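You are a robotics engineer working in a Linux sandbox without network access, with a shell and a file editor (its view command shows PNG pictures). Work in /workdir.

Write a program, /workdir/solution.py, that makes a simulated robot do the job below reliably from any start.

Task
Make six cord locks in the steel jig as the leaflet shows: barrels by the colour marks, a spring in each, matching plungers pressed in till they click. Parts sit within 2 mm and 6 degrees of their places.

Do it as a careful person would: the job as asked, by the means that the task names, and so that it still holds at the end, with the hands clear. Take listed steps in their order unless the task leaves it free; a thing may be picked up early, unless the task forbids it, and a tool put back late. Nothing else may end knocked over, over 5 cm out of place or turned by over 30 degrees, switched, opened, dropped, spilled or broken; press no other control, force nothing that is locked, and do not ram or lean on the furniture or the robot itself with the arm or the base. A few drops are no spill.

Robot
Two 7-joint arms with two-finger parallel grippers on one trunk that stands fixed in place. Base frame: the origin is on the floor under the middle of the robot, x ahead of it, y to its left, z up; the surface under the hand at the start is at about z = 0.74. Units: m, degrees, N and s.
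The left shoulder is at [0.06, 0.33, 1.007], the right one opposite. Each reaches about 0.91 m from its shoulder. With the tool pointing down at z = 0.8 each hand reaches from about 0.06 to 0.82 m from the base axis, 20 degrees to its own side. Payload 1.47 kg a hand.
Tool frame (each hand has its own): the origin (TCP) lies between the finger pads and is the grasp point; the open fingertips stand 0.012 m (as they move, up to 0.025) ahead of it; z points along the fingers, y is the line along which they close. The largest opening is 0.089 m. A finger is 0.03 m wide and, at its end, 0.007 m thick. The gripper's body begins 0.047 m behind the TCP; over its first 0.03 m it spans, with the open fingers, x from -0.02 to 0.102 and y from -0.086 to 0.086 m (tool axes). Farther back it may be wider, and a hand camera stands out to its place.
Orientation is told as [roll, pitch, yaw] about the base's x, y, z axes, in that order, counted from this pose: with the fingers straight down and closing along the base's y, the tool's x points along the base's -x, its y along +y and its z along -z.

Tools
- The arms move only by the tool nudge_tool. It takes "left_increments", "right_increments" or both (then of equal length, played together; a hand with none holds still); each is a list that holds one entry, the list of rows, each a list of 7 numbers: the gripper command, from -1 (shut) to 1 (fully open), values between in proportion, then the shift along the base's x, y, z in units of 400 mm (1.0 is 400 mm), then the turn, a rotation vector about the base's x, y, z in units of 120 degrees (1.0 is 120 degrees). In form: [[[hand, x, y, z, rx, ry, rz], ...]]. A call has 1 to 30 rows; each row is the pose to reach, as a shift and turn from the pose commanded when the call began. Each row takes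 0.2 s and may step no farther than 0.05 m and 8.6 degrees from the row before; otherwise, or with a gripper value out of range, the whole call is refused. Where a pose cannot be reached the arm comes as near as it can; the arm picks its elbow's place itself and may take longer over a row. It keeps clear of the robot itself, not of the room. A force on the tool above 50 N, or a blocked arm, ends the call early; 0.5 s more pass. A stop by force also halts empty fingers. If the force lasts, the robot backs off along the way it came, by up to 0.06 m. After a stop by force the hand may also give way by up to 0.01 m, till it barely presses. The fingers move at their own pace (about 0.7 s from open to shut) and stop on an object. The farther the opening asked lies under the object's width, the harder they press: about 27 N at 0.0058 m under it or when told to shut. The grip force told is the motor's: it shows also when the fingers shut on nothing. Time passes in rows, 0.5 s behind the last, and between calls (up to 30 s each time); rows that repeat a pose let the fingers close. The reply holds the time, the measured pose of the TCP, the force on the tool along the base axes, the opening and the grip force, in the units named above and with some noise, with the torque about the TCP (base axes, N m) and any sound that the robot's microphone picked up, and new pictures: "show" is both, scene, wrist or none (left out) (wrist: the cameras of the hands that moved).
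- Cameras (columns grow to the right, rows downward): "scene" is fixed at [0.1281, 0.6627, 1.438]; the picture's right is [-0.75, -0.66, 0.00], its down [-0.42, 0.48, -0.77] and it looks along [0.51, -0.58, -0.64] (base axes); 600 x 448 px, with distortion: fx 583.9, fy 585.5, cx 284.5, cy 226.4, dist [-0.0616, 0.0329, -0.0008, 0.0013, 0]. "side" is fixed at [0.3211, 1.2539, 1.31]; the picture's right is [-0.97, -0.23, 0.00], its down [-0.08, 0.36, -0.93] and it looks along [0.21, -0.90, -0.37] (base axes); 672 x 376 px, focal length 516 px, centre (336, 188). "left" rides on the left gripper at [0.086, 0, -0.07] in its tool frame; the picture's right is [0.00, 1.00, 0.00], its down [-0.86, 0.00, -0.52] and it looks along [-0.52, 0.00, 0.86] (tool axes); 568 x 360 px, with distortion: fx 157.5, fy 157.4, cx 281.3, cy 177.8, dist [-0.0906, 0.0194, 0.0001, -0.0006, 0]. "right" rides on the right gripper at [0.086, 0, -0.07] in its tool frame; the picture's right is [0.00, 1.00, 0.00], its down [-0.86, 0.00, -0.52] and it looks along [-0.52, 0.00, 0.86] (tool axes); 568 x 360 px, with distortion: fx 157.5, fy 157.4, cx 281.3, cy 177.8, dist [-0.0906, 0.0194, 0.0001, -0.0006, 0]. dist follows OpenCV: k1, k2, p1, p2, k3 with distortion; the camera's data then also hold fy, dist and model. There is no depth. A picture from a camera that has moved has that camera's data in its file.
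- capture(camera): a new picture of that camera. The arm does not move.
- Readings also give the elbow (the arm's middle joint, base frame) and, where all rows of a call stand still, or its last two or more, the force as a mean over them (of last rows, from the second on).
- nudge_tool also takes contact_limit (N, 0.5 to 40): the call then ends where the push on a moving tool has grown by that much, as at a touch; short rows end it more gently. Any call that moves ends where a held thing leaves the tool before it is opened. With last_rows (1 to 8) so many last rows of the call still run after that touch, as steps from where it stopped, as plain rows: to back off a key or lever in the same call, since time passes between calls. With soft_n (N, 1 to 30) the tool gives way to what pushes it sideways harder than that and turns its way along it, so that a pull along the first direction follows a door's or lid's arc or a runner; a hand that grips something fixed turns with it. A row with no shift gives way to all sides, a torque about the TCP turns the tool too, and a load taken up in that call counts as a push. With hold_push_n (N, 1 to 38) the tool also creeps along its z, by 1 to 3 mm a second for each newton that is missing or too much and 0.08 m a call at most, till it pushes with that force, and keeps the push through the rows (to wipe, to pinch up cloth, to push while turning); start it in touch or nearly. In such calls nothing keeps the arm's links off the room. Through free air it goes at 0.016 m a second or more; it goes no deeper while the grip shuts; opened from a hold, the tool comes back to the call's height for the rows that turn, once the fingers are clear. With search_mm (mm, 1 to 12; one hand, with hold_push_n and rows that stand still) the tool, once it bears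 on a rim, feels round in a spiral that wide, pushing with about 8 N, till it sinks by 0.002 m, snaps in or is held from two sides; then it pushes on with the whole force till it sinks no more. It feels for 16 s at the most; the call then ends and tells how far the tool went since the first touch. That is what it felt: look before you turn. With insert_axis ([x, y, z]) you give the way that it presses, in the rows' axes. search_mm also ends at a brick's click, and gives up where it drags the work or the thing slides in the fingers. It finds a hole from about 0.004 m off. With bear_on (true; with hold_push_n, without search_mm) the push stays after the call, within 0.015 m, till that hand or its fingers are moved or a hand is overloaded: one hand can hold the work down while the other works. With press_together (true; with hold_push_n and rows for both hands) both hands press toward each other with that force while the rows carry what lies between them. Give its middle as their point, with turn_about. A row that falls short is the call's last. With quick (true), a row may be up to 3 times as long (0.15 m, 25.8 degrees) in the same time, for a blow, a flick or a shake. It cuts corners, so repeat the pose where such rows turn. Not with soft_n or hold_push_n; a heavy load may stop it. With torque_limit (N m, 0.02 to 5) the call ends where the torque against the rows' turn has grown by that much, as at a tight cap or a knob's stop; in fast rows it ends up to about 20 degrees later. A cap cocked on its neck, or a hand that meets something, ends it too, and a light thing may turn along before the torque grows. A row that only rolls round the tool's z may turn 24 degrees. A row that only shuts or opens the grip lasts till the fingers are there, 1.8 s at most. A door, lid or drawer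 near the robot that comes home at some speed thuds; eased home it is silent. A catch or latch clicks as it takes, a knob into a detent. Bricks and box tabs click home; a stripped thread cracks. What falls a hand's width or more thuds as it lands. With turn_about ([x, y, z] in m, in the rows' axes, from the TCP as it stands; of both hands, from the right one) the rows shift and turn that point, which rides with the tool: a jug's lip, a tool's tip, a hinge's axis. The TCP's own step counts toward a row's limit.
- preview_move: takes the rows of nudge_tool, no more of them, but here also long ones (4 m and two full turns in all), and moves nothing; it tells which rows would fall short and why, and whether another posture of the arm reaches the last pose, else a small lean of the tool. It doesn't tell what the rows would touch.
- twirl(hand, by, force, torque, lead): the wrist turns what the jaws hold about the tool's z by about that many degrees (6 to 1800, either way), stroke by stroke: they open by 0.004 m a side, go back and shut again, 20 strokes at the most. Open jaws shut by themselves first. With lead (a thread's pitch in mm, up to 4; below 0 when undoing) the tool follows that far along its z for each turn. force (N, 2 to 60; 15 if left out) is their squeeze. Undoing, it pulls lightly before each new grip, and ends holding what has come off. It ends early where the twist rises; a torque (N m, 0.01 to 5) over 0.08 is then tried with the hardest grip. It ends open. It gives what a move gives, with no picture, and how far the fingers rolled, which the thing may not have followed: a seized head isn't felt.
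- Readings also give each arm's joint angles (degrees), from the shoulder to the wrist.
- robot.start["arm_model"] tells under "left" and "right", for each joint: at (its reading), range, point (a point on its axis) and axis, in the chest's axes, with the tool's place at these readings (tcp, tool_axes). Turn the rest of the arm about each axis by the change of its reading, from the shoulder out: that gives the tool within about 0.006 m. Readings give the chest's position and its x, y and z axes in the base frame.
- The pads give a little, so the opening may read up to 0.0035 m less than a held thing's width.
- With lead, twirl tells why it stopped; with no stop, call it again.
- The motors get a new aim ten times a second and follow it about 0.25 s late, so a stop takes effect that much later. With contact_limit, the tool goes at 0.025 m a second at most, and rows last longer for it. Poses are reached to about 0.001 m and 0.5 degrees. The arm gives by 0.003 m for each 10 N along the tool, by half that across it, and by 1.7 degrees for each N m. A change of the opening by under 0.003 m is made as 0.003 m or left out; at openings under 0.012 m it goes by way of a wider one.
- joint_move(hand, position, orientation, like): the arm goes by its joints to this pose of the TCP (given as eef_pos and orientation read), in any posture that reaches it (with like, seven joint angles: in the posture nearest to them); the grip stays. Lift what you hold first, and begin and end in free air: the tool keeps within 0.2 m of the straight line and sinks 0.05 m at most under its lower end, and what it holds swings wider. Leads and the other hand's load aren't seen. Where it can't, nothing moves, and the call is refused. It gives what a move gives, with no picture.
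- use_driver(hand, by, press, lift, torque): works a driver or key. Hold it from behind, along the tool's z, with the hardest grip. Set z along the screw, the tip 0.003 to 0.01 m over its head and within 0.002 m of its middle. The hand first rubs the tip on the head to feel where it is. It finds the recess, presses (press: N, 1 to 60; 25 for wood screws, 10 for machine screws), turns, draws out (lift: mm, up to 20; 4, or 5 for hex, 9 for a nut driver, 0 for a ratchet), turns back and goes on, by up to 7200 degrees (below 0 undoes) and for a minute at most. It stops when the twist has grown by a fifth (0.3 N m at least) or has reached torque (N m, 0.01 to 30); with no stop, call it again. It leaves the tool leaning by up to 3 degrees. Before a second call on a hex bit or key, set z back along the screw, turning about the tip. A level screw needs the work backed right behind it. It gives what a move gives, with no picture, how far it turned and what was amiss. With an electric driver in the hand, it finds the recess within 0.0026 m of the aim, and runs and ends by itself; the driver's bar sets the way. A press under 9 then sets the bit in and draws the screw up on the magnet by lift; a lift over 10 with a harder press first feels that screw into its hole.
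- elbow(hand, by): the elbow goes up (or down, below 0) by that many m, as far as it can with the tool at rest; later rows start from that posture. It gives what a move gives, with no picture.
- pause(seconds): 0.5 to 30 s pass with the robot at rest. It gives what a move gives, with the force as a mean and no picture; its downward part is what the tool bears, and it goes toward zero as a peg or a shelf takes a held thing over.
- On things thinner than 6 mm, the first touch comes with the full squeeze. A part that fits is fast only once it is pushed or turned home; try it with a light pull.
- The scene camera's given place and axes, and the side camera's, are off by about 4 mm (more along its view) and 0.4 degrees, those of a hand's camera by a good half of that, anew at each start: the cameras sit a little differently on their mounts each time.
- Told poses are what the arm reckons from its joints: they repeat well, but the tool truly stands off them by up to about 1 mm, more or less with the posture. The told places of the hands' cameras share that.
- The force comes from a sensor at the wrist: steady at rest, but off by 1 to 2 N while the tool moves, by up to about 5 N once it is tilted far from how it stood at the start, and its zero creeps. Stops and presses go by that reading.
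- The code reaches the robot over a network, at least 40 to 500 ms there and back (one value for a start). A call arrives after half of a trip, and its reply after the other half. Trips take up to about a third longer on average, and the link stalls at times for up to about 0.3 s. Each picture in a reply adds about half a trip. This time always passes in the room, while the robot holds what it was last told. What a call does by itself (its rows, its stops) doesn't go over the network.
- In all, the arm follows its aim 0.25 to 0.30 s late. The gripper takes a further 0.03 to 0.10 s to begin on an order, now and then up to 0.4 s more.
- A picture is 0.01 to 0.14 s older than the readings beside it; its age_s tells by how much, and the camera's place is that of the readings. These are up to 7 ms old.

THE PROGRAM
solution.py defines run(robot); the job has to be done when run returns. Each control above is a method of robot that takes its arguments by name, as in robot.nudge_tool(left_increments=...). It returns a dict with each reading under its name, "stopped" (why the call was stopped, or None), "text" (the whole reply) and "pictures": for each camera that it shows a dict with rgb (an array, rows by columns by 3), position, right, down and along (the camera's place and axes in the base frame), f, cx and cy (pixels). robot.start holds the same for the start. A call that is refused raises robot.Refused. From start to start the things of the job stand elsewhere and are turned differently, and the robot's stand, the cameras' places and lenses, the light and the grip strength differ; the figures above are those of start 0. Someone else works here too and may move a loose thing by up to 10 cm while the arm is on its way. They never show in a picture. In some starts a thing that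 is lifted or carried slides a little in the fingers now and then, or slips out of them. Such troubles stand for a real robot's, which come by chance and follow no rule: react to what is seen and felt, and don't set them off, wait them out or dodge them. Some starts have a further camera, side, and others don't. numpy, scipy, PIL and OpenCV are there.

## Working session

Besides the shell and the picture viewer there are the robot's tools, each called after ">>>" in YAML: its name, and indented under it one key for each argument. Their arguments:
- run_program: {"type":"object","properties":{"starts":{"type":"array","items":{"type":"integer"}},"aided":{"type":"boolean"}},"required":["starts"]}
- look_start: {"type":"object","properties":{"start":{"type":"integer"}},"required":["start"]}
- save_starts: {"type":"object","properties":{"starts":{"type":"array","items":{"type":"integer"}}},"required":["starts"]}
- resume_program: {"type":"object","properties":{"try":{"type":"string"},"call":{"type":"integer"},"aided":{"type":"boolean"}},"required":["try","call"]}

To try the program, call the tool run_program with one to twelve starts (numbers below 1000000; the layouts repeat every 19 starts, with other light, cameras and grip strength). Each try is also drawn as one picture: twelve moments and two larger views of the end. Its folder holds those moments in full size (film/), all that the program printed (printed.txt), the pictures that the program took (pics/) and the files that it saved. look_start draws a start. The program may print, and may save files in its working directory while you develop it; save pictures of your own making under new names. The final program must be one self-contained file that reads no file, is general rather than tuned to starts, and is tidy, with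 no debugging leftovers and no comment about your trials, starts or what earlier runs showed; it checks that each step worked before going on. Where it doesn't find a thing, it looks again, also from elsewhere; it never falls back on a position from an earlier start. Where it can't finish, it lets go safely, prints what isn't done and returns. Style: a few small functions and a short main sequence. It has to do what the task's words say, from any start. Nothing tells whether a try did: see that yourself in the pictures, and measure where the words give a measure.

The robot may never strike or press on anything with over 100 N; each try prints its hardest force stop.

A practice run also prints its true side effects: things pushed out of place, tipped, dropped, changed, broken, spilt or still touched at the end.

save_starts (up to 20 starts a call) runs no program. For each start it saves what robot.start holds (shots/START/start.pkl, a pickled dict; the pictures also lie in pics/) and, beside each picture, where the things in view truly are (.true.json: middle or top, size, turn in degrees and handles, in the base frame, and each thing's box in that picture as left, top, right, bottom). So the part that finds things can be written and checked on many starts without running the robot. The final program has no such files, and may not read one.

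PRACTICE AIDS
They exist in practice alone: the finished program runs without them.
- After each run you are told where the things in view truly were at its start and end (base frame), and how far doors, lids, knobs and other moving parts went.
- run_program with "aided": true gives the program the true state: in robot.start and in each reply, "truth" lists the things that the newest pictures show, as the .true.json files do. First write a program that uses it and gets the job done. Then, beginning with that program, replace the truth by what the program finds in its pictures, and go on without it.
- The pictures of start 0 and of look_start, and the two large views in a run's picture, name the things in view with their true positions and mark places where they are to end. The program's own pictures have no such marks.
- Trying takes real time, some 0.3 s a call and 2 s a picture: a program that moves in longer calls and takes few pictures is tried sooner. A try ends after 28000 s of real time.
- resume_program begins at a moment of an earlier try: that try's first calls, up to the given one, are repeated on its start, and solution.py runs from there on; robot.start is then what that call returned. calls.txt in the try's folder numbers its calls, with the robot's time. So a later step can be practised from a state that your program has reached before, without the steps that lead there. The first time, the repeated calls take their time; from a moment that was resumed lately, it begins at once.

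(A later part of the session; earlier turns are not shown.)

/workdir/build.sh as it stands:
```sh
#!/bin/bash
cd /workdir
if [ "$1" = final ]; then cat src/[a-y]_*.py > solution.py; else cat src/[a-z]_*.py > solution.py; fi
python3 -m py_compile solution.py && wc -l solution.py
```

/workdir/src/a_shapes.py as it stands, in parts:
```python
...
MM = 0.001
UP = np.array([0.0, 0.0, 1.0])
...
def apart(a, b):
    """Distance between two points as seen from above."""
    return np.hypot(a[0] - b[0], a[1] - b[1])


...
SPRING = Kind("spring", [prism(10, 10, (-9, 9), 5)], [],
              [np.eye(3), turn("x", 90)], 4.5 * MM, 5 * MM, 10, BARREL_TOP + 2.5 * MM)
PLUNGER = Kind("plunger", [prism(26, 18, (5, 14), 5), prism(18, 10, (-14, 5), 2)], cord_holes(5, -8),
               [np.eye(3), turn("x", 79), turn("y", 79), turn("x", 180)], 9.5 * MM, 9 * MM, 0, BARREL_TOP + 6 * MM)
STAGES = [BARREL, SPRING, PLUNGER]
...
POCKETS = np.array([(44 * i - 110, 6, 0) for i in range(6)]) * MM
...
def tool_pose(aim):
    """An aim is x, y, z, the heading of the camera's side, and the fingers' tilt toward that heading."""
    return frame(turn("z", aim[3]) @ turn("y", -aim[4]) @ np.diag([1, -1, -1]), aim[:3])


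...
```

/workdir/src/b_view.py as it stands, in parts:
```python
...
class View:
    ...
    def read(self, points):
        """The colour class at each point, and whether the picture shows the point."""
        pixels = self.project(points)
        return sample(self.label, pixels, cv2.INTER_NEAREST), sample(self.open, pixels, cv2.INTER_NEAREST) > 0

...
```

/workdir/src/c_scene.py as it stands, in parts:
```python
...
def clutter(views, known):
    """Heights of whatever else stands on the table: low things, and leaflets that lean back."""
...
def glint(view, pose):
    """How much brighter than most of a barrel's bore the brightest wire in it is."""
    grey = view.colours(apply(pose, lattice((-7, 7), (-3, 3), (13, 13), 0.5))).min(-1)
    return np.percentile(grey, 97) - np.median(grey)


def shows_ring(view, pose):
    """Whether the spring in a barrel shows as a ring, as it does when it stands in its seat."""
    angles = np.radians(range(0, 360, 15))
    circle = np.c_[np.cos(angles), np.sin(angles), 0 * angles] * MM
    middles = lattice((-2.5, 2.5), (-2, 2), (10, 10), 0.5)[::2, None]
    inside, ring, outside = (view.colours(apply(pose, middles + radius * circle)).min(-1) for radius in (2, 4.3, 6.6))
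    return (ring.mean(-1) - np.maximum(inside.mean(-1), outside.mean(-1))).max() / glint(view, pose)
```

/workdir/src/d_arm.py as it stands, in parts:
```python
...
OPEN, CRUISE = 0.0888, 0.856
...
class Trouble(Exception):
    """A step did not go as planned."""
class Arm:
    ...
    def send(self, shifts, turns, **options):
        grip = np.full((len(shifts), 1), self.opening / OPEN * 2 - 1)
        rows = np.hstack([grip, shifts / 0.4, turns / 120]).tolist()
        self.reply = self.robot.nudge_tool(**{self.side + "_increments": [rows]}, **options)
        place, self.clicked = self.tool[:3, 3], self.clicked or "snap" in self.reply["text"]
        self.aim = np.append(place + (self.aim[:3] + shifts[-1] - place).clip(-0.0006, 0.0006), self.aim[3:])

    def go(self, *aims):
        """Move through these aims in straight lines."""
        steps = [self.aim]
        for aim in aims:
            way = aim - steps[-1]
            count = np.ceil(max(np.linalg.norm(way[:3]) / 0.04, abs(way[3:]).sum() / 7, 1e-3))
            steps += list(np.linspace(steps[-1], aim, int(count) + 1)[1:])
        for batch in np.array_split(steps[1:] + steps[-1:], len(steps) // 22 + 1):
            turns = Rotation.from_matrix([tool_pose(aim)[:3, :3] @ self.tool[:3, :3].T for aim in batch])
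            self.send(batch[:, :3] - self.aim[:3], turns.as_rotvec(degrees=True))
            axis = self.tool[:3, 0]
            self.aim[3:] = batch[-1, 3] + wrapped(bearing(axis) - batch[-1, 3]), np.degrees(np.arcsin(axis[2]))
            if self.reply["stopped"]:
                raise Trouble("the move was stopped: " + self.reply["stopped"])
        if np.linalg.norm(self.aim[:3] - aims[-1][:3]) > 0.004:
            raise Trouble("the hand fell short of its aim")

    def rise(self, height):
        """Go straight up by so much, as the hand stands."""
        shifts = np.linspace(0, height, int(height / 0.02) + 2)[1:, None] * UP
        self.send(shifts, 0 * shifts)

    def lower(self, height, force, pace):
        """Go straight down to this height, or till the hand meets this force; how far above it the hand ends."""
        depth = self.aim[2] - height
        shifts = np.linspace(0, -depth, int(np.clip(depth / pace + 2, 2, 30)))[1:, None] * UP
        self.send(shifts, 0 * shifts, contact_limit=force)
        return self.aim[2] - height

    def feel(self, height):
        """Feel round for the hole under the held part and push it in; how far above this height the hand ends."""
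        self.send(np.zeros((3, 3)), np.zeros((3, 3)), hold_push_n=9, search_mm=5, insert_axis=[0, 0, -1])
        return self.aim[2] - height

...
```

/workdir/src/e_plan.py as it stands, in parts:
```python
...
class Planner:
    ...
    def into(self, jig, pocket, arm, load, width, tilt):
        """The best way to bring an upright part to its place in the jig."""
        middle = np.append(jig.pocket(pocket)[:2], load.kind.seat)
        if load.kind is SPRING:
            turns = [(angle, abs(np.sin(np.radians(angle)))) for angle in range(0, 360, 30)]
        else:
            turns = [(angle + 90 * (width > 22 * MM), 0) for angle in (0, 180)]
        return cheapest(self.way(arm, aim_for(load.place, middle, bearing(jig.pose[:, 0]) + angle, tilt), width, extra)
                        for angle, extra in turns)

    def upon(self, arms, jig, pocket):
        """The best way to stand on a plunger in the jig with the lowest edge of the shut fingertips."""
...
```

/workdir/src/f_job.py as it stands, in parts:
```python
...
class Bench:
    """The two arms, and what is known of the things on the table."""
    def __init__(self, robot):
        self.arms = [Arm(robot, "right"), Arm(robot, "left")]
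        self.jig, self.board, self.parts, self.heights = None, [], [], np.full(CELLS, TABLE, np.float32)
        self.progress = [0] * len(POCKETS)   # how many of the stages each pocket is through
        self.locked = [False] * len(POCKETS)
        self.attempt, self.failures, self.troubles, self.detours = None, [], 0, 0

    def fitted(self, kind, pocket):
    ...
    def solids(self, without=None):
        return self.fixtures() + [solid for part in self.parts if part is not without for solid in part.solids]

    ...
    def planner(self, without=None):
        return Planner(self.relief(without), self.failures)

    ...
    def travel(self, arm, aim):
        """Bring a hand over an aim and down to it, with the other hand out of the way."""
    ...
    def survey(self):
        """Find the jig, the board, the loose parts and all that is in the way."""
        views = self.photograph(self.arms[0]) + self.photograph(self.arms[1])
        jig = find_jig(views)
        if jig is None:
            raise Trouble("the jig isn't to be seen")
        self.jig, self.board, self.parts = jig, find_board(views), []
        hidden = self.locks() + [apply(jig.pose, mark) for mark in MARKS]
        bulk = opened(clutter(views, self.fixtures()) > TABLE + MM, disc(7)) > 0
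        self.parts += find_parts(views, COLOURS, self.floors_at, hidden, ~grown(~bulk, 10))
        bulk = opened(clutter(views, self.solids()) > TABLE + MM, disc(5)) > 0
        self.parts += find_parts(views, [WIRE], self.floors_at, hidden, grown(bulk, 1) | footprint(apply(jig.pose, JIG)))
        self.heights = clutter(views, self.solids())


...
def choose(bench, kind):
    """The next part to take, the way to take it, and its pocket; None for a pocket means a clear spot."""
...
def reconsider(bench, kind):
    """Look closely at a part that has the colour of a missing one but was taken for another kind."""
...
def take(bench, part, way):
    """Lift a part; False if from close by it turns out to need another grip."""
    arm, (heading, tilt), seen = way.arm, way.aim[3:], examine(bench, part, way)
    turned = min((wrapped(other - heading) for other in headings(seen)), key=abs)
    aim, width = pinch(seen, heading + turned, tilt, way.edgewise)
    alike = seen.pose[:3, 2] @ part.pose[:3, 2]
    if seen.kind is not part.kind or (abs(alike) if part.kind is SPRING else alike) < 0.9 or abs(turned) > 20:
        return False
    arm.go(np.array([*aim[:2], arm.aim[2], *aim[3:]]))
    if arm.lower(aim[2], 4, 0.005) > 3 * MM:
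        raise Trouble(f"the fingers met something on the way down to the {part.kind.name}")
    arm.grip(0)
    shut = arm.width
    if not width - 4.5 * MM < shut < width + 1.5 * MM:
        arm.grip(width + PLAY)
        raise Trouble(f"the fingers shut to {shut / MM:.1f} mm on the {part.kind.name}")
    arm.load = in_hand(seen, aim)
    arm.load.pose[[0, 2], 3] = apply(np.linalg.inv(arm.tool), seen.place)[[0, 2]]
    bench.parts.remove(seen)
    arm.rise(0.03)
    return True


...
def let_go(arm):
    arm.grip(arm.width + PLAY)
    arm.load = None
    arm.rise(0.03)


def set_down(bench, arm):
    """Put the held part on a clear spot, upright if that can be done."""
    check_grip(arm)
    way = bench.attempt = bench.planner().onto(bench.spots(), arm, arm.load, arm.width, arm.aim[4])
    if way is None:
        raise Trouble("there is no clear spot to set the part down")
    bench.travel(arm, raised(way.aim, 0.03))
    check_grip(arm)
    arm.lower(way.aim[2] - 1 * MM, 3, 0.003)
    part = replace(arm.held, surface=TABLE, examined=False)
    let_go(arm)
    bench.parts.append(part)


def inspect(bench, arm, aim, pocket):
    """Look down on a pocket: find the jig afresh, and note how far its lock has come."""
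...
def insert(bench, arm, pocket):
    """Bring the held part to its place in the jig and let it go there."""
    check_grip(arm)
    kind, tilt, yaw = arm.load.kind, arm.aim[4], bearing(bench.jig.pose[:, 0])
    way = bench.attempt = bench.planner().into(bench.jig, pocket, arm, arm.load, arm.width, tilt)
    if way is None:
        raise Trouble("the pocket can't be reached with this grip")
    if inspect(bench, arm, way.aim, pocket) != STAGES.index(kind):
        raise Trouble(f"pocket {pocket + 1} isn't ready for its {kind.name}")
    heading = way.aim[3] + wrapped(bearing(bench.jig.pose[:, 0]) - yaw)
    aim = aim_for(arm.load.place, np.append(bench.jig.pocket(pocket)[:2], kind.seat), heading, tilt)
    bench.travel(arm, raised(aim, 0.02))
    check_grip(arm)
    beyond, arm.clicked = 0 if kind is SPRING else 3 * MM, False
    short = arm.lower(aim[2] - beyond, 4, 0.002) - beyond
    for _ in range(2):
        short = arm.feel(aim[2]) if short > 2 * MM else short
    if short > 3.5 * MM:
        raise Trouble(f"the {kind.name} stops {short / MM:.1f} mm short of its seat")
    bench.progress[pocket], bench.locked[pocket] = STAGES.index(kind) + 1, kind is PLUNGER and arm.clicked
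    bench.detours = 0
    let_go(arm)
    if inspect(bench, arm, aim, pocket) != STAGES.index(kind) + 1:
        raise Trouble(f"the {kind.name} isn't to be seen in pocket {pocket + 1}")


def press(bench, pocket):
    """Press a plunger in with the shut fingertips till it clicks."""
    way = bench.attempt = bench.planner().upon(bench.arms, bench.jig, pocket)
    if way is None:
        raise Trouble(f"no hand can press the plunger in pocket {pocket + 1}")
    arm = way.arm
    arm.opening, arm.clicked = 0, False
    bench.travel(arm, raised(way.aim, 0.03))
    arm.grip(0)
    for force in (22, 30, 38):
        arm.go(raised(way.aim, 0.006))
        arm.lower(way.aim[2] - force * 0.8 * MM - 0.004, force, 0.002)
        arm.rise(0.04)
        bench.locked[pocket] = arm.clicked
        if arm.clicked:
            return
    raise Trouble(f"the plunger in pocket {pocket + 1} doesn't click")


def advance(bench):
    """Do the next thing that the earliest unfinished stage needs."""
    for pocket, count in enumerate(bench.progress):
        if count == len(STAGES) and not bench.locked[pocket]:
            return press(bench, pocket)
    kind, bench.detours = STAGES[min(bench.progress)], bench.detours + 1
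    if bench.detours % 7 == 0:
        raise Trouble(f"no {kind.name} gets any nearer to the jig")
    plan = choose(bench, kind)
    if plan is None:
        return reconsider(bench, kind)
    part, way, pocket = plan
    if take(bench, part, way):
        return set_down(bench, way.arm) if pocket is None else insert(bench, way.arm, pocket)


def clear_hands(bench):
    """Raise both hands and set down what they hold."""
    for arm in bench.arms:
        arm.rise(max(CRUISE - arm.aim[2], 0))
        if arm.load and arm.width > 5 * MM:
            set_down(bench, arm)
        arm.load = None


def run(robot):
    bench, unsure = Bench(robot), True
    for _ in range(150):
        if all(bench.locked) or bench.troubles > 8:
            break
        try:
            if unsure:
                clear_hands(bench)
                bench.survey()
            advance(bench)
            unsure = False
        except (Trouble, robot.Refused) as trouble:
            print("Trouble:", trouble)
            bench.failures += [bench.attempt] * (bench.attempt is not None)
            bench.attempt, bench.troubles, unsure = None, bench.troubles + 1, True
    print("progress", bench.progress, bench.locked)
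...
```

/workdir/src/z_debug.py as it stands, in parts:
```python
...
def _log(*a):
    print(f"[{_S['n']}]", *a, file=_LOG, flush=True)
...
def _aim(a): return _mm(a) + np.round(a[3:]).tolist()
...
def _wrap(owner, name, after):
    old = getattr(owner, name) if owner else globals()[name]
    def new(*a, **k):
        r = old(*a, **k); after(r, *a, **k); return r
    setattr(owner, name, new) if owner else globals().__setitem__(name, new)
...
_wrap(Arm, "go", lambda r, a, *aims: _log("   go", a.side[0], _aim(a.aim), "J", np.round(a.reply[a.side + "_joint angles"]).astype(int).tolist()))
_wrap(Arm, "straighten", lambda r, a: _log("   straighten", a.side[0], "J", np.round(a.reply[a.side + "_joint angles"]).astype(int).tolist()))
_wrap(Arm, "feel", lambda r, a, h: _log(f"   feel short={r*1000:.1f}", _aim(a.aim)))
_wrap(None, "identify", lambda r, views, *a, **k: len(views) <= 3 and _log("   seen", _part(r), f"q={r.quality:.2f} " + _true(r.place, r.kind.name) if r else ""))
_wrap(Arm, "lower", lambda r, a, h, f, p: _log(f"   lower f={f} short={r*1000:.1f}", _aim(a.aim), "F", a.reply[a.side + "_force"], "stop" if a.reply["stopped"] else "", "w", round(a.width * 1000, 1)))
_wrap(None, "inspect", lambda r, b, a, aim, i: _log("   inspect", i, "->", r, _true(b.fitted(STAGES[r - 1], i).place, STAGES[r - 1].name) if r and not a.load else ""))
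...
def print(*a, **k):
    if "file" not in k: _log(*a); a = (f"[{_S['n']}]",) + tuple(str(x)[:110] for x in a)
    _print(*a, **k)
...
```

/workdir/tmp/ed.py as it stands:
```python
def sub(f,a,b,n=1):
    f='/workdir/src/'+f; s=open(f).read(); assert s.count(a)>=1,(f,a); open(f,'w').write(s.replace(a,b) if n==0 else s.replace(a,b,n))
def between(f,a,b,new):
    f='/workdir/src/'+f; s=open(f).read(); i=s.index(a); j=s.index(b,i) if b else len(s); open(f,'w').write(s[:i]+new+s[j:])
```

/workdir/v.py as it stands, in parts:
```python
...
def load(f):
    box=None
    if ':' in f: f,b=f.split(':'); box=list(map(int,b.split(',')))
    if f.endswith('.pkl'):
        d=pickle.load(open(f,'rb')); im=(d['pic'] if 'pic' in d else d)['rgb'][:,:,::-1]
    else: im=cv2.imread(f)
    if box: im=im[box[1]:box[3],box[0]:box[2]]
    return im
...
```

```bash
cd /workdir && python3 -c "
import pickle,numpy as np,collections,re
np.set_printoptions(precision=3,suppress=True)
O=pickle.load(open('runs/020_start2/prev.pkl','rb'))
for o in O:
  if 'every' not in o[3]: print(o[0],o[1],round(o[2],1),o[3][:330])
"; cat runs/017_start2/printed.txt | cut -c1-200; ls runs/017_start2 | head -20; ls runs/017_start2/film
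```

```text
left [   0.382   -0.036    0.856 -181.021   30.   ] 3.6 left hand would fall short: row 19, 20 (row 19: joint 7 at its end (1 is at the shoulder); short by 0.0 m and 3.0 degrees; another posture of the arm reaches the last pose)
left [   0.344   -0.144    0.856 -186.729   20.   ] 4.1 left hand would fall short: row 19, 20 (row 19: joint 7 at its end (1 is at the shoulder); short by 0.002 m and 16.0 degrees; another posture of the arm reaches the last pose)
left [   0.405   -0.116    0.77  -183.665   30.   ] 4.4 left hand would fall short: row 19, 20 (row 19: joint 7 at its end (1 is at the shoulder); short by 0.002 m and 19.0 degrees; another posture of the arm reaches the last pose)
[122] [1, (61, 0)]
[160] [0, (69, 38), 6N short 4.8, (69, 42), 12N short 0.5, (69, 44), 17N short 0.5, (69, 45)]
[176] [5, (61, 0)]
[218] [3, (69, 42), 6N short 4.5, (69, 42), 12N short 5.3, (69, 44), 17N short 3.7, (69, 42)]
[233] Trouble: the hand fell short of its aim
[235] Trouble: the hand fell short of its aim
[237] Trouble: the hand fell short of its aim
[287] [2, (69, 37), 6N short 4.6, (69, 41), 12N short 3.8, (69, 42), 17N short 2.6, (69, 42)]
[331] [4, (61, 0)]
[344] progress [3, 3, 3, 3, 3, 3] [True, True, True, True, True, True]
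[350] calls 350 real s 666 moves 558 pics 45
calls.txt
film
film.png
h0022.png
h0262.png
log.txt
pics
printed.txt
solution.py
v0006.pkl
v0008.pkl
v0010.pkl
v0012.pkl
v0016.pkl
v0018.pkl
v0020.pkl
v0022.pkl
v0024.pkl
v0026.pkl
v0032.pkl
00_197s.png
01_221s.png
02_276s.png
03_308s.png
04_345s.png
05_384s.png
06_452s.png
07_505s.png
08_562s.png
09_629s.png
10_737s.png
11_807s.png
```

```bash
cd /workdir && cat > tmp/e1.py <<'EOF'
exec(open('/workdir/tmp/ed.py').read())
sub('e_plan.py','''        """The best way to bring an upright part to its place in the jig."""''','''        """The best way to bring an upright part to its place in the jig.

        A spring jams unless it is let go in the middle of the oblong bore, so the jaws should close along that.
        """''')
sub('e_plan.py','''(angle, abs(np.sin(np.radians(angle))))''','''(angle, 4 * abs(np.cos(np.radians(angle))))''')
between('d_arm.py','    def lower(self','    def feel(','''    def push(self, height, force, pace):
        """Go straight down to this height, or till the hand meets this force; how far above it the hand ends."""
        depth = self.aim[2] - height
        shifts = np.linspace(0, -depth, int(np.clip(depth / pace + 2, 2, 30)))[1:, None] * UP
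        self.send(shifts, 0 * shifts, contact_limit=force)
        return self.aim[2] - height

    def lower(self, height, pace):
        """Go down gently; an early touch counts only if it is felt twice."""
        short = self.push(height, 4, pace)
        return short if short < 5 * MM else self.push(height, 4, pace)

''')
sub('d_arm.py','''        if np.linalg.norm(self.aim[:3] - aims[-1][:3]) > 0.004:
''','''        if not np.allclose(self.tool, tool_pose(aims[-1]), atol=(0.04, 0.04, 0.04, 0.003)):
''')
sub('f_job.py','arm.lower(aim[2], 4, 0.005)','arm.lower(aim[2], 0.005)')
sub('f_job.py','arm.lower(way.aim[2] - 1 * MM, 3, 0.003)','arm.lower(way.aim[2] - 1 * MM, 0.003)')
sub('f_job.py','arm.lower(aim[2] - beyond, 4, 0.002)','arm.lower(aim[2] - beyond, 0.002)')
sub('f_job.py','arm.lower(way.aim[2] - force','arm.push(way.aim[2] - force')
sub('f_job.py','''    bench.progress[pocket], bench.locked[pocket] = STAGES.index(kind) + 1, kind is PLUNGER and arm.clicked
    bench.detours = 0
    let_go(arm)
    if inspect(bench, arm, aim, pocket) != STAGES.index(kind) + 1:
        raise Trouble(f"the {kind.name} isn't to be seen in pocket {pocket + 1}")
''','''    along = bench.jig.pose[:3, 0] * ((aim - arm.aim)[:3] @ bench.jig.pose[:3, 0])
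    if kind is SPRING and np.linalg.norm(along) > 0.7 * MM:
        arm.go(arm.aim + (*along, 0, 0))
    bench.progress[pocket], bench.locked[pocket] = STAGES.index(kind) + 1, kind is PLUNGER and arm.clicked
    let_go(arm)
    if inspect(bench, arm, aim, pocket) != STAGES.index(kind) + 1:
        raise Trouble(f"the {kind.name} isn't to be seen in pocket {pocket + 1}")
    bench.failures = [way for way in bench.failures if apart(way.aim, aim) > 0.03]
    bench.detours = bench.troubles = 0
''')
sub('f_job.py','''        self.attempt, self.failures, self.troubles, self.detours = None, [], 0, 0
''','''        self.presses = [0] * len(POCKETS)
        self.attempt, self.failures, self.surveyed = None, [], False
        self.troubles = self.detours = 0     # both since the last part went in
''')
sub('f_job.py','''        self.heights = clutter(views, self.solids())
''','''        self.heights, self.surveyed = clutter(views, self.solids()), True

    def unpressed(self):
        return [pocket for pocket, count in enumerate(self.progress)
                if count == len(STAGES) and not self.locked[pocket] and self.presses[pocket] < 2]
''')
sub('f_job.py','''    way = bench.attempt = bench.planner().upon(bench.arms, bench.jig, pocket)
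''','''    bench.presses[pocket] += 1
    way = bench.attempt = bench.planner().upon(bench.arms, bench.jig, pocket)
''')
between('f_job.py','def advance(',None,'''def advance(bench):
    """Do the next thing that the earliest unfinished stage needs."""
    if not bench.surveyed:
        clear_hands(bench)
        bench.survey()
    if bench.unpressed():
        return press(bench, bench.unpressed()[0])
    kind, bench.detours = STAGES[min(bench.progress)], bench.detours + 1
    if bench.detours % 7 == 0:
        raise Trouble(f"no {kind.name} gets any nearer to the jig")
    plan = choose(bench, kind)
    if plan is None:
        return reconsider(bench, kind)
    part, way, pocket = plan
    if take(bench, part, way):
        return set_down(bench, way.arm) if pocket is None else insert(bench, way.arm, pocket)


def clear_hands(bench):
    """Raise both hands and set down what they hold."""
    for arm in bench.arms:
        arm.rise(max(CRUISE - arm.aim[2], 0))
        if arm.load and arm.width > 5 * MM:
            set_down(bench, arm)
        arm.load = None


def withdraw(bench):
    clear_hands(bench)
    for arm in bench.arms:
        bench.travel(arm, arm.home)


def tried(robot, bench, step):
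    """Whether a step went well; if not, its way is shunned and the table is to be surveyed anew."""
    try:
        step(bench)
    except (Trouble, robot.Refused) as trouble:
        print("Trouble:", trouble)
        bench.failures += [bench.attempt] * (bench.attempt is not None)
        bench.attempt, bench.troubles, bench.surveyed = None, bench.troubles + 1, False
        return False
    return True


def report(bench):
    for pocket, count in enumerate(bench.progress):
        if count < len(STAGES):
            print(f"Not done: pocket {pocket + 1} lacks its", ", ".join(kind.name for kind in STAGES[count:]))
        elif not bench.locked[pocket]:
            print(f"Not done: the plunger in pocket {pocket + 1} has not clicked")
    print(sum(bench.locked), "of", len(POCKETS), "cord locks are made.")


def run(robot):
    bench = Bench(robot)
    for _ in range(150):
        if bench.troubles > 8 or (min(bench.progress) == len(STAGES) and not bench.unpressed()):
            break
        tried(robot, bench, advance)
    any(tried(robot, bench, withdraw) for _ in range(4))
    report(bench)
''')
sub('z_debug.py','''_wrap(Arm, "lower", ''','''_wrap(Arm, "push", ''')
sub('z_debug.py','''_wrap(Arm, "straighten"''','''_go = Arm.go
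def _g(a, *aims):
    start = _aim(a.aim), a.reply[a.side + "_joint angles"]
    try: _go(a, *aims)
    except Trouble:
        _log("   GO FAILED", a.side, start, "->", [_aim(x) for x in aims], "at", _aim(a.aim), a.reply[a.side + "_orientation"], a.reply[a.side + "_joint angles"], a.reply["text"][-300:].replace("\\n", "|")); raise
Arm.go = _g
_contents = contents
def contents(view, pose, colour):
    r = _contents(view, pose, colour)
    if r == 2: _log(f"   ring {shows_ring(view, pose):.2f} glint {glint(view, pose):.0f}")
    return r
_wrap(Arm, "straighten"''')
EOF
python3 tmp/e1.py && ./build.sh
```

```text
1269 solution.py
```

>>> run_program:
  starts: [0,4,17,10,18,22,24,25,26,27]
  aided: true

```text
start 0: the program ran to its end; ended at 1375 s after 722 calls; force stops 0; side effects: none; picture: runs/021_start0/film.png
truly, at the start (base frame, m): steel lock jig middle [0.699, 0.16, 0.75], turned 102.0 degrees; red flat barrel middle [0.619, 0.361, 0.755], turned -143.0 degrees; large lock spring middle [0.525, 0.015, 0.749], turned -101.0 degrees; blue flat barrel middle [0.703, 0.478, 0.755], turned -97.0 degrees; large lock spring middle [0.622, -0.064, 0.756], turned -41.0 degrees; yellow flat barrel middle [0.593, 0.429, 0.755], turned -163.0 degrees; large lock spring middle [0.534, -0.153, 0.749], turned -164.0 degrees; blue flat barrel middle [0.689, 0.335, 0.755], turned -23.0 degrees; large lock spring middle [0.621, -0.126, 0.756], turned 59.0 degrees; yellow flat barrel middle [0.684, 0.431, 0.755], turned -71.0 degrees; large lock spring middle [0.626, -0.236, 0.749], turned -40.0 degrees; red flat barrel middle [0.573, 0.275, 0.755], turned 110.0 degrees; large lock spring middle [0.538, -0.115, 0.749], turned -96.0 degrees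; red flat plunger middle [0.721, -0.111, 0.761], turned -91.0 degrees; blue flat plunger middle [0.676, -0.053, 0.761], turned -91.0 degrees; yellow flat plunger middle [0.882, -0.132, 0.748], turned -152.0 degrees
truly, at the end (base frame, m): steel lock jig middle [0.699, 0.16, 0.75], turned 102.0 degrees; red flat barrel middle [0.671, 0.267, 0.765], turned 102.0 degrees; blue flat barrel middle [0.689, 0.18, 0.765], turned 102.0 degrees; yellow flat barrel middle [0.698, 0.137, 0.765], turned 102.0 degrees; blue flat barrel middle [0.707, 0.094, 0.765], turned -79.0 degrees; yellow flat barrel middle [0.68, 0.223, 0.765], turned -79.0 degrees; red flat barrel middle [0.716, 0.051, 0.765], turned 102.0 degrees; red flat plunger middle [0.675, 0.249, 0.787], turned -81.0 degrees; blue flat plunger middle [0.707, 0.094, 0.785], turned -78.0 degrees; yellow flat plunger middle [0.441, 0.02, 0.754], turned 135.0 degrees; blue flat plunger middle [0.689, 0.18, 0.785], turned -78.0 degrees; yellow flat plunger middle [0.698, 0.137, 0.785], turned -78.0 degrees; red flat plunger middle [0.716, 0.051, 0.785], turned -80.0 degrees; orange back stop middle [0.595, -0.495, 0.746], turned -10.0 degrees; silver stripper plate middle [0.63, -0.368, 0.758], turned -87.0 degrees; purple pack middle [0.613, 0.62, 0.75], turned 1.0 degrees
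[62] Trouble: the fingers shut to 0.0 mm on the barrel
[339] Trouble: the plunger isn't to be seen in pocket 6
[425] Trouble: the plunger isn't to be seen in pocket 6
[493] Trouble: the plunger isn't to be seen in pocket 6
[515] Trouble: no plunger gets any nearer to the jig
[578] Trouble: pocket 5 isn't ready for its plunger
[608] Trouble: no barrel is in sight that a hand can take
[634] Trouble: no barrel gets any nearer to the jig
[661] Trouble: no barrel is in sight that a hand can take
[690] Trouble: no barrel is in sight that a hand can take
[717] Trouble: no barrel is in sight that a hand can take
[722] Not done: pocket 5 lacks its barrel, spring, plunger
[722] Not done: pocket 6 lacks its plunger
[722] 4 of 6 cord locks are made.
[722] calls 722 real s 1464 moves 1105 pics 134

start 4: the program ran to its end; ended at 1062 s after 571 calls; force stops 0; side effects: none; picture: runs/021_start4/film.png
truly, at the start (base frame, m): steel lock jig middle [0.641, 0.059, 0.75], turned -19.0 degrees; red flat barrel middle [0.441, 0.272, 0.755], turned 161.0 degrees; large lock spring middle [0.428, -0.013, 0.749], turned 12.0 degrees; blue flat barrel middle [0.682, 0.463, 0.755], turned -102.0 degrees; large lock spring middle [0.506, -0.094, 0.749], turned 143.0 degrees; yellow flat barrel middle [0.682, 0.397, 0.755], turned 143.0 degrees; large lock spring middle [0.517, -0.13, 0.749], turned -56.0 degrees; blue flat barrel middle [0.608, 0.22, 0.755], turned 122.0 degrees; large lock spring middle [0.618, -0.17, 0.756], turned 60.0 degrees; yellow flat barrel middle [0.735, 0.437, 0.755], turned 22.0 degrees; large lock spring middle [0.658, -0.287, 0.749], turned 163.0 degrees; red flat barrel middle [0.742, 0.334, 0.755], turned -164.0 degrees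; large lock spring middle [0.519, -0.241, 0.749], turned -100.0 degrees; red flat plunger middle [0.787, -0.169, 0.748], turned 89.0 degrees; blue flat plunger middle [0.672, -0.097, 0.761], turned -90.0 degrees; yellow flat plunger middle [0.875, -0.277, 0.748], turned -129.0 degrees
truly, at the end (base frame, m): steel lock jig middle [0.641, 0.059, 0.75], turned -19.0 degrees; red flat barrel middle [0.539, 0.101, 0.765], turned 161.0 degrees; large lock spring middle [0.581, 0.086, 0.761], turned -62.0 degrees; blue flat barrel middle [0.664, 0.057, 0.765], turned 161.0 degrees; yellow flat barrel middle [0.622, 0.072, 0.765], turned 161.0 degrees; blue flat barrel middle [0.581, 0.086, 0.765], turned 161.0 degrees; yellow flat barrel middle [0.705, 0.044, 0.765], turned -19.0 degrees; red flat barrel middle [0.747, 0.029, 0.765], turned 161.0 degrees; red flat plunger middle [0.747, 0.029, 0.785], turned 161.0 degrees; blue flat plunger middle [0.581, 0.086, 0.785], turned -19.0 degrees; yellow flat plunger middle [0.705, 0.044, 0.785], turned 162.0 degrees; blue flat plunger middle [0.664, 0.057, 0.785], turned -18.0 degrees; yellow flat plunger middle [0.622, 0.072, 0.785], turned 161.0 degrees; red flat plunger middle [0.539, 0.101, 0.785], turned -19.0 degrees; orange back stop middle [0.595, -0.545, 0.746], turned -10.0 degrees; silver stripper plate middle [0.63, -0.418, 0.758], turned -87.0 degrees
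[170] Trouble: the fingers shut to 0.0 mm on the spring
[327] Trouble: the move was stopped: stopped in row 17 (right hand): the held thing left the tool; the commanded pose is now 
[444] Trouble: the move was stopped: stopped in row 5 (right hand): the held thing left the tool; the commanded pose is now t
[571] 6 of 6 cord locks are made.
[571] calls 571 real s 1043 moves 831 pics 99

start 17: the program ran to its end; ended at 1025 s after 573 calls; force stops 0; side effects: none; picture: runs/021_start17/film.png
truly, at the start (base frame, m): steel lock jig middle [0.624, 0.048, 0.75], turned 34.0 degrees; red flat barrel middle [0.527, 0.21, 0.755], turned 93.0 degrees; large lock spring middle [0.453, -0.019, 0.749], turned -149.0 degrees; blue flat barrel middle [0.685, 0.408, 0.755], turned -80.0 degrees; large lock spring middle [0.605, -0.077, 0.749], turned 156.0 degrees; yellow flat barrel middle [0.622, 0.413, 0.755], turned 47.0 degrees; large lock spring middle [0.568, -0.189, 0.756], turned 10.0 degrees; blue flat barrel middle [0.741, 0.229, 0.755], turned 120.0 degrees; large lock spring middle [0.45, -0.082, 0.749], turned 165.0 degrees; yellow flat barrel middle [0.684, 0.234, 0.755], turned 93.0 degrees; large lock spring middle [0.568, -0.251, 0.756], turned 110.0 degrees; red flat barrel middle [0.572, 0.363, 0.755], turned 20.0 degrees; large lock spring middle [0.541, -0.319, 0.745], turned 174.0 degrees; red flat plunger middle [0.707, -0.23, 0.748], turned 9.0 degrees; blue flat plunger middle [0.622, -0.147, 0.761], turned -90.0 degrees; yellow flat plunger middle [0.662, -0.351, 0.748], turned -147.0 degrees
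truly, at the end (base frame, m): steel lock jig middle [0.624, 0.048, 0.75], turned 34.0 degrees; red flat barrel middle [0.529, -0.007, 0.765], turned 33.0 degrees; large lock spring middle [0.566, 0.016, 0.761], turned -168.0 degrees; blue flat barrel middle [0.64, 0.065, 0.765], turned -147.0 degrees; large lock spring middle [0.529, -0.008, 0.761], turned -102.0 degrees; yellow flat barrel middle [0.676, 0.09, 0.765], turned 34.0 degrees; large lock spring middle [0.64, 0.065, 0.761], turned 108.0 degrees; blue flat barrel middle [0.566, 0.017, 0.765], turned -147.0 degrees; large lock spring middle [0.603, 0.041, 0.761], turned 153.0 degrees; yellow flat barrel middle [0.603, 0.041, 0.765], turned 33.0 degrees; large lock spring middle [0.713, 0.114, 0.761], turned -97.0 degrees; red flat barrel middle [0.713, 0.114, 0.765], turned 34.0 degrees; large lock spring middle [0.676, 0.09, 0.761], turned 87.0 degrees; red flat plunger middle [0.713, 0.114, 0.785], turned 33.0 degrees; blue flat plunger middle [0.566, 0.017, 0.785], turned -146.0 degrees; yellow flat plunger middle [0.676, 0.09, 0.785], turned 34.0 degrees
[202] Trouble: the move was stopped: stopped in row 7 (left hand): the held thing left the tool; the commanded pose is now th
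[250] Trouble: the move was stopped: stopped in row 7 (left hand): the held thing left the tool; the commanded pose is now th
[280] Trouble: the fingers shut to 0.0 mm on the spring
[573] 6 of 6 cord locks are made.
[573] calls 573 real s 1064 moves 837 pics 93

start 10: the program ran to its end; ended at 751 s after 457 calls; force stops 0; side effects: none; picture: runs/021_start10/film.png
truly, at the start (base frame, m): steel lock jig middle [0.665, 0.196, 0.75], turned -6.0 degrees; red flat barrel middle [0.506, 0.284, 0.755], turned 179.0 degrees; large lock spring middle [0.668, 0.125, 0.749], turned 135.0 degrees; blue flat barrel middle [0.661, 0.542, 0.755], turned 75.0 degrees; large lock spring middle [0.509, 0.117, 0.749], turned 55.0 degrees; yellow flat barrel middle [0.625, 0.417, 0.755], turned 178.0 degrees; large lock spring middle [0.618, -0.04, 0.756], turned 10.0 degrees; blue flat barrel middle [0.802, 0.384, 0.755], turned -62.0 degrees; large lock spring middle [0.618, -0.071, 0.756], turned 60.0 degrees; yellow flat barrel middle [0.705, 0.352, 0.755], turned -76.0 degrees; large lock spring middle [0.469, -0.016, 0.749], turned 170.0 degrees; red flat barrel middle [0.535, 0.33, 0.755], turned 36.0 degrees; large lock spring middle [0.543, -0.12, 0.749], turned 55.0 degrees; red flat plunger middle [0.852, 0.039, 0.748], turned -123.0 degrees; blue flat plunger middle [0.662, 0.091, 0.748], turned -5.0 degrees; yellow flat plunger middle [0.799, -0.125, 0.748], turned -114.0 degrees
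truly, at the end (base frame, m): steel lock jig middle [0.665, 0.196, 0.75], turned -6.0 degrees; red flat barrel middle [0.557, 0.213, 0.765], turned 174.0 degrees; blue flat barrel middle [0.688, 0.199, 0.765], turned -6.0 degrees; large lock spring middle [0.601, 0.209, 0.761], turned -26.0 degrees; yellow flat barrel middle [0.731, 0.195, 0.765], turned 174.0 degrees; blue flat barrel middle [0.6, 0.209, 0.765], turned -6.0 degrees; yellow flat barrel middle [0.647, 0.203, 0.768], turned -6.0 degrees; red flat barrel middle [0.775, 0.19, 0.765], turned -6.0 degrees; red flat plunger middle [0.557, 0.213, 0.785], turned 173.0 degrees; blue flat plunger middle [0.688, 0.199, 0.785], turned -6.0 degrees; yellow flat plunger middle [0.731, 0.195, 0.785], turned -6.0 degrees; blue flat plunger middle [0.6, 0.209, 0.785], turned -6.0 degrees; yellow flat plunger middle [0.653, 0.202, 0.787], turned 173.0 degrees; red flat plunger middle [0.775, 0.19, 0.785], turned 174.0 degrees; orange back stop middle [0.595, -0.445, 0.746], turned -10.0 degrees; silver stripper plate middle [0.63, -0.318, 0.758], turned -87.0 degrees
[323] Trouble: the fingers met something on the way down to the plunger
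[457] 6 of 6 cord locks are made.
[457] calls 457 real s 869 moves 710 pics 72

start 18: the program ran to its end; ended at 1040 s after 572 calls; force stops 0; side effects: none; picture: runs/021_start18/film.png
truly, at the start (base frame, m): steel lock jig middle [0.602, 0.312, 0.75], turned 163.0 degrees; red flat barrel middle [0.583, 0.443, 0.755], turned 14.0 degrees; large lock spring middle [0.554, 0.152, 0.756], turned -91.0 degrees; blue flat barrel middle [0.722, 0.482, 0.755], turned -117.0 degrees; large lock spring middle [0.554, 0.121, 0.756], turned -41.0 degrees; yellow flat barrel middle [0.545, 0.528, 0.755], turned -81.0 degrees; large lock spring middle [0.553, 0.09, 0.756], turned 9.0 degrees; blue flat barrel middle [0.676, 0.473, 0.755], turned -159.0 degrees; large lock spring middle [0.552, 0.059, 0.756], turned 59.0 degrees; yellow flat barrel middle [0.628, 0.632, 0.755], turned -30.0 degrees; large lock spring middle [0.552, 0.028, 0.756], turned 109.0 degrees; red flat barrel middle [0.503, 0.466, 0.755], turned 63.0 degrees; large lock spring middle [0.409, -0.045, 0.749], turned -10.0 degrees; red flat plunger middle [0.834, 0.043, 0.748], turned -63.0 degrees; blue flat plunger middle [0.608, 0.131, 0.761], turned -91.0 degrees; yellow flat plunger middle [0.804, -0.081, 0.748], turned -121.0 degrees
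truly, at the end (base frame, m): steel lock jig middle [0.602, 0.312, 0.75], turned 163.0 degrees; red flat barrel middle [0.706, 0.275, 0.765], turned -17.0 degrees; blue flat barrel middle [0.579, 0.313, 0.765], turned 163.0 degrees; yellow flat barrel middle [0.622, 0.3, 0.765], turned 163.0 degrees; blue flat barrel middle [0.664, 0.288, 0.765], turned 163.0 degrees; yellow flat barrel middle [0.537, 0.326, 0.765], turned -17.0 degrees; red flat barrel middle [0.495, 0.338, 0.765], turned -17.0 degrees; red flat plunger middle [0.495, 0.338, 0.785], turned -17.0 degrees; blue flat plunger middle [0.664, 0.288, 0.785], turned -16.0 degrees; yellow flat plunger middle [0.537, 0.326, 0.785], turned -17.0 degrees; blue flat plunger middle [0.579, 0.313, 0.785], turned -17.0 degrees; yellow flat plunger middle [0.622, 0.3, 0.785], turned -16.0 degrees; red flat plunger middle [0.706, 0.275, 0.785], turned 164.0 degrees; orange back stop middle [0.545, -0.395, 0.746], turned -10.0 degrees; press tool base middle [0.615, -0.538, 0.801], turned -90.0 degrees; silver stripper plate middle [0.58, -0.268, 0.758], turned -87.0 degrees
[162] Trouble: the move was stopped: stopped in row 5 (left hand): the held thing left the tool; the commanded pose is now th
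[192] Trouble: the fingers shut to 0.0 mm on the spring
[287] Trouble: the spring isn't where it seemed to be
[572] 6 of 6 cord locks are made.
[572] calls 572 real s 1100 moves 854 pics 102

start 22: the program ran to its end; ended at 891 s after 453 calls; force stops 0; side effects: none; picture: runs/021_start22/film.png
truly, at the start (base frame, m): steel lock jig middle [0.561, 0.261, 0.75], turned -5.0 degrees; red flat barrel middle [0.562, 0.386, 0.755], turned -84.0 degrees; large lock spring middle [0.601, 0.148, 0.749], turned -58.0 degrees; blue flat barrel middle [0.613, 0.537, 0.755], turned 25.0 degrees; large lock spring middle [0.489, 0.071, 0.749], turned 70.0 degrees; yellow flat barrel middle [0.498, 0.38, 0.755], turned 67.0 degrees; large lock spring middle [0.348, -0.021, 0.749], turned -156.0 degrees; blue flat barrel middle [0.624, 0.346, 0.755], turned -23.0 degrees; large lock spring middle [0.391, 0.04, 0.749], turned 41.0 degrees; yellow flat barrel middle [0.623, 0.39, 0.755], turned -129.0 degrees; large lock spring middle [0.553, -0.197, 0.756], turned 111.0 degrees; red flat barrel middle [0.578, 0.334, 0.755], turned 10.0 degrees; large lock spring middle [0.357, -0.144, 0.749], turned -34.0 degrees; red flat plunger middle [0.652, -0.149, 0.761], turned -89.0 degrees; blue flat plunger middle [0.606, -0.092, 0.761], turned -89.0 degrees; yellow flat plunger middle [0.653, -0.207, 0.761], turned -89.0 degrees
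truly, at the end (base frame, m): steel lock jig middle [0.561, 0.261, 0.75], turned -5.0 degrees; red flat barrel middle [0.672, 0.258, 0.765], turned 175.0 degrees; large lock spring middle [0.452, 0.277, 0.761], turned -142.0 degrees; blue flat barrel middle [0.584, 0.265, 0.765], turned -5.0 degrees; large lock spring middle [0.671, 0.258, 0.761], turned 13.0 degrees; yellow flat barrel middle [0.54, 0.269, 0.765], turned -5.0 degrees; blue flat barrel middle [0.496, 0.272, 0.765], turned -5.0 degrees; yellow flat barrel middle [0.628, 0.262, 0.765], turned 175.0 degrees; red flat barrel middle [0.452, 0.276, 0.765], turned -5.0 degrees; red flat plunger middle [0.452, 0.276, 0.785], turned -6.0 degrees; blue flat plunger middle [0.496, 0.272, 0.785], turned -5.0 degrees; yellow flat plunger middle [0.54, 0.269, 0.785], turned -5.0 degrees; blue flat plunger middle [0.584, 0.265, 0.785], turned -5.0 degrees; yellow flat plunger middle [0.628, 0.262, 0.785], turned -5.0 degrees; red flat plunger middle [0.672, 0.258, 0.785], turned 175.0 degrees; orange back stop middle [0.495, -0.495, 0.746], turned -10.0 degrees
[323] Trouble: the plunger stops 5.9 mm short of its seat
[404] Trouble: no plunger is in sight that a hand can take
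[453] 6 of 6 cord locks are made.
[453] calls 453 real s 940 moves 753 pics 92

start 24: the program ran to its end; ended at 864 s after 450 calls; force stops 0; side effects: none; picture: runs/021_start24/film.png
truly, at the start (base frame, m): steel lock jig middle [0.568, 0.143, 0.75], turned 174.0 degrees; red flat barrel middle [0.393, 0.188, 0.755], turned 124.0 degrees; large lock spring middle [0.39, 0.05, 0.749], turned 86.0 degrees; blue flat barrel middle [0.616, 0.387, 0.755], turned 143.0 degrees; large lock spring middle [0.518, -0.058, 0.756], turned -40.0 degrees; yellow flat barrel middle [0.43, 0.273, 0.755], turned 112.0 degrees; large lock spring middle [0.518, -0.089, 0.756], turned 10.0 degrees; blue flat barrel middle [0.659, 0.325, 0.755], turned -5.0 degrees; large lock spring middle [0.518, -0.12, 0.756], turned 60.0 degrees; yellow flat barrel middle [0.485, 0.482, 0.755], turned -126.0 degrees; large lock spring middle [0.378, -0.201, 0.749], turned 122.0 degrees; red flat barrel middle [0.667, 0.236, 0.755], turned -112.0 degrees; large lock spring middle [0.324, -0.119, 0.749], turned -118.0 degrees; red flat plunger middle [0.665, -0.23, 0.748], turned 132.0 degrees; blue flat plunger middle [0.572, -0.047, 0.761], turned -90.0 degrees; yellow flat plunger middle [0.723, -0.135, 0.748], turned -69.0 degrees
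truly, at the end (base frame, m): steel lock jig middle [0.568, 0.143, 0.75], turned 174.0 degrees; red flat barrel middle [0.458, 0.148, 0.765], turned 174.0 degrees; large lock spring middle [0.677, 0.126, 0.761], turned 50.0 degrees; blue flat barrel middle [0.546, 0.139, 0.765], turned 175.0 degrees; large lock spring middle [0.633, 0.131, 0.761], turned -110.0 degrees; yellow flat barrel middle [0.59, 0.135, 0.765], turned 174.0 degrees; large lock spring middle [0.59, 0.134, 0.761], turned -89.0 degrees; blue flat barrel middle [0.633, 0.131, 0.765], turned -6.0 degrees; large lock spring middle [0.545, 0.139, 0.761], turned 115.0 degrees; yellow flat barrel middle [0.502, 0.144, 0.765], turned 174.0 degrees; large lock spring middle [0.501, 0.145, 0.761], turned -173.0 degrees; red flat barrel middle [0.677, 0.126, 0.765], turned 174.0 degrees; large lock spring middle [0.459, 0.148, 0.761], turned -82.0 degrees; red flat plunger middle [0.458, 0.148, 0.785], turned -6.0 degrees; blue flat plunger middle [0.633, 0.131, 0.785], turned -5.0 degrees; yellow flat plunger middle [0.502, 0.144, 0.785], turned -7.0 degrees
[450] 6 of 6 cord locks are made.
[450] calls 450 real s 918 moves 755 pics 84

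start 25: the program ran to its end; ended at 853 s after 447 calls; force stops 0; side effects: none; picture: runs/021_start25/film.png
truly, at the start (base frame, m): steel lock jig middle [0.605, 0.12, 0.75], turned -90.0 degrees; red flat barrel middle [0.533, 0.154, 0.755], turned 174.0 degrees; large lock spring middle [0.481, 0.002, 0.749], turned -121.0 degrees; blue flat barrel middle [0.6, 0.368, 0.755], turned -69.0 degrees; large lock spring middle [0.443, 0.009, 0.749], turned -4.0 degrees; yellow flat barrel middle [0.386, 0.338, 0.755], turned 137.0 degrees; blue flat barrel middle [0.762, 0.335, 0.755], turned -38.0 degrees; large lock spring middle [0.407, -0.114, 0.749], turned 81.0 degrees; yellow flat barrel middle [0.653, 0.423, 0.755], turned -140.0 degrees; red flat barrel middle [0.537, 0.333, 0.755], turned -171.0 degrees; large lock spring middle [0.501, -0.306, 0.749], turned 40.0 degrees; red flat plunger middle [0.668, -0.155, 0.761], turned -90.0 degrees; blue flat plunger middle [0.622, -0.097, 0.761], turned -90.0 degrees; yellow flat plunger middle [0.788, -0.295, 0.748], turned -121.0 degrees; blue flat plunger middle [0.622, -0.213, 0.761], turned -90.0 degrees; yellow flat plunger middle [0.622, -0.155, 0.761], turned -90.0 degrees
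truly, at the end (base frame, m): steel lock jig middle [0.605, 0.12, 0.75], turned -90.0 degrees; red flat barrel middle [0.611, 0.231, 0.765], turned -90.0 degrees; blue flat barrel middle [0.611, 0.186, 0.765], turned -90.0 degrees; yellow flat barrel middle [0.611, 0.054, 0.765], turned 90.0 degrees; blue flat barrel middle [0.611, 0.098, 0.765], turned -90.0 degrees; yellow flat barrel middle [0.611, 0.143, 0.765], turned 90.0 degrees; red flat barrel middle [0.611, 0.01, 0.765], turned 90.0 degrees; red flat plunger middle [0.611, 0.231, 0.785], turned -90.0 degrees; blue flat plunger middle [0.611, 0.186, 0.785], turned -90.0 degrees; yellow flat plunger middle [0.611, 0.054, 0.785], turned -90.0 degrees; blue flat plunger middle [0.611, 0.098, 0.785], turned -90.0 degrees; yellow flat plunger middle [0.611, 0.143, 0.785], turned -90.0 degrees; red flat plunger middle [0.611, 0.01, 0.785], turned -90.0 degrees; orange back stop middle [0.545, -0.545, 0.746], turned -10.0 degrees; silver stripper plate middle [0.58, -0.418, 0.758], turned -87.0 degrees; purple pack middle [0.563, 0.57, 0.75], turned 1.0 degrees
[263] Trouble: the plunger stops 4.1 mm short of its seat
[447] 6 of 6 cord locks are made.
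[447] calls 447 real s 933 moves 768 pics 75

start 26: the program ran to its end; ended at 649 s after 385 calls; force stops 0; side effects: none; picture: runs/021_start26/film.png
truly, at the start (base frame, m): steel lock jig middle [0.679, 0.085, 0.75], turned -46.0 degrees; red flat barrel middle [0.605, 0.288, 0.755], turned -50.0 degrees; large lock spring middle [0.431, 0.027, 0.749], turned -56.0 degrees; blue flat barrel middle [0.789, 0.37, 0.755], turned -147.0 degrees; large lock spring middle [0.443, -0.034, 0.749], turned -3.0 degrees; yellow flat barrel middle [0.583, 0.42, 0.755], turned -9.0 degrees; large lock spring middle [0.538, -0.157, 0.749], turned 99.0 degrees; blue flat barrel middle [0.611, 0.238, 0.755], turned -67.0 degrees; large lock spring middle [0.549, -0.111, 0.749], turned 149.0 degrees; yellow flat barrel middle [0.668, 0.349, 0.755], turned 2.0 degrees; large lock spring middle [0.458, -0.2, 0.749], turned -111.0 degrees; red flat barrel middle [0.533, 0.25, 0.755], turned -77.0 degrees; large lock spring middle [0.51, -0.158, 0.749], turned -110.0 degrees; red flat plunger middle [0.718, -0.155, 0.761], turned -90.0 degrees; blue flat plunger middle [0.672, -0.097, 0.761], turned -90.0 degrees; yellow flat plunger middle [0.718, -0.213, 0.761], turned -90.0 degrees
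truly, at the end (base frame, m): steel lock jig middle [0.679, 0.085, 0.75], turned -46.0 degrees; red flat barrel middle [0.608, 0.169, 0.765], turned -47.0 degrees; large lock spring middle [0.637, 0.137, 0.761], turned 29.0 degrees; blue flat barrel middle [0.698, 0.073, 0.765], turned 134.0 degrees; large lock spring middle [0.668, 0.107, 0.761], turned 90.0 degrees; yellow flat barrel middle [0.729, 0.042, 0.765], turned -46.0 degrees; blue flat barrel middle [0.638, 0.138, 0.765], turned -47.0 degrees; large lock spring middle [0.608, 0.169, 0.761], turned -114.0 degrees; yellow flat barrel middle [0.668, 0.106, 0.765], turned -47.0 degrees; large lock spring middle [0.759, 0.01, 0.761], turned -97.0 degrees; red flat barrel middle [0.759, 0.009, 0.765], turned -46.0 degrees; large lock spring middle [0.728, 0.043, 0.761], turned -92.0 degrees; red flat plunger middle [0.759, 0.009, 0.785], turned -46.0 degrees; blue flat plunger middle [0.638, 0.138, 0.785], turned -47.0 degrees; yellow flat plunger middle [0.729, 0.042, 0.785], turned -48.0 degrees; blue flat plunger middle [0.698, 0.073, 0.785], turned -46.0 degrees
[385] 6 of 6 cord locks are made.
[385] calls 385 real s 724 moves 583 pics 63

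start 27: the program ran to its end; ended at 722 s after 443 calls; force stops 0; side effects: none; picture: runs/021_start27/film.png
truly, at the start (base frame, m): steel lock jig middle [0.555, 0.17, 0.75], turned -90.0 degrees; red flat barrel middle [0.485, 0.298, 0.755], turned -110.0 degrees; large lock spring middle [0.436, 0.068, 0.749], turned 94.0 degrees; blue flat barrel middle [0.658, 0.433, 0.755], turned 174.0 degrees; large lock spring middle [0.518, -0.058, 0.756], turned -40.0 degrees; yellow flat barrel middle [0.589, 0.54, 0.755], turned 177.0 degrees; large lock spring middle [0.469, -0.073, 0.749], turned -40.0 degrees; blue flat barrel middle [0.779, 0.343, 0.755], turned -138.0 degrees; large lock spring middle [0.518, -0.12, 0.756], turned 60.0 degrees; yellow flat barrel middle [0.686, 0.487, 0.755], turned 77.0 degrees; large lock spring middle [0.401, -0.059, 0.749], turned -140.0 degrees; red flat barrel middle [0.636, 0.336, 0.755], turned 180.0 degrees; large lock spring middle [0.461, -0.107, 0.749], turned -76.0 degrees; red flat plunger middle [0.665, -0.053, 0.748], turned 26.0 degrees; blue flat plunger middle [0.572, -0.047, 0.761], turned -90.0 degrees; yellow flat plunger middle [0.733, -0.201, 0.748], turned -48.0 degrees
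truly, at the end (base frame, m): steel lock jig middle [0.555, 0.17, 0.75], turned -90.0 degrees; red flat barrel middle [0.561, 0.28, 0.765], turned -91.0 degrees; large lock spring middle [0.562, 0.28, 0.761], turned 121.0 degrees; blue flat barrel middle [0.561, 0.236, 0.765], turned 90.0 degrees; yellow flat barrel middle [0.561, 0.104, 0.765], turned 90.0 degrees; blue flat barrel middle [0.561, 0.148, 0.765], turned -90.0 degrees; yellow flat barrel middle [0.561, 0.192, 0.765], turned -90.0 degrees; red flat barrel middle [0.561, 0.06, 0.765], turned 90.0 degrees; large lock spring middle [0.562, 0.147, 0.761], turned -39.0 degrees; red flat plunger middle [0.561, 0.06, 0.785], turned -90.0 degrees; blue flat plunger middle [0.561, 0.236, 0.785], turned -91.0 degrees; yellow flat plunger middle [0.561, 0.104, 0.785], turned -90.0 degrees; blue flat plunger middle [0.561, 0.148, 0.785], turned -90.0 degrees; yellow flat plunger middle [0.561, 0.192, 0.785], turned -91.0 degrees; red flat plunger middle [0.561, 0.28, 0.785], turned -91.0 degrees; orange back stop middle [0.495, -0.495, 0.746], turned -10.0 degrees
[333] Trouble: the plunger isn't where it seemed to be
[443] 6 of 6 cord locks are made.
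[443] calls 443 real s 771 moves 619 pics 75
```

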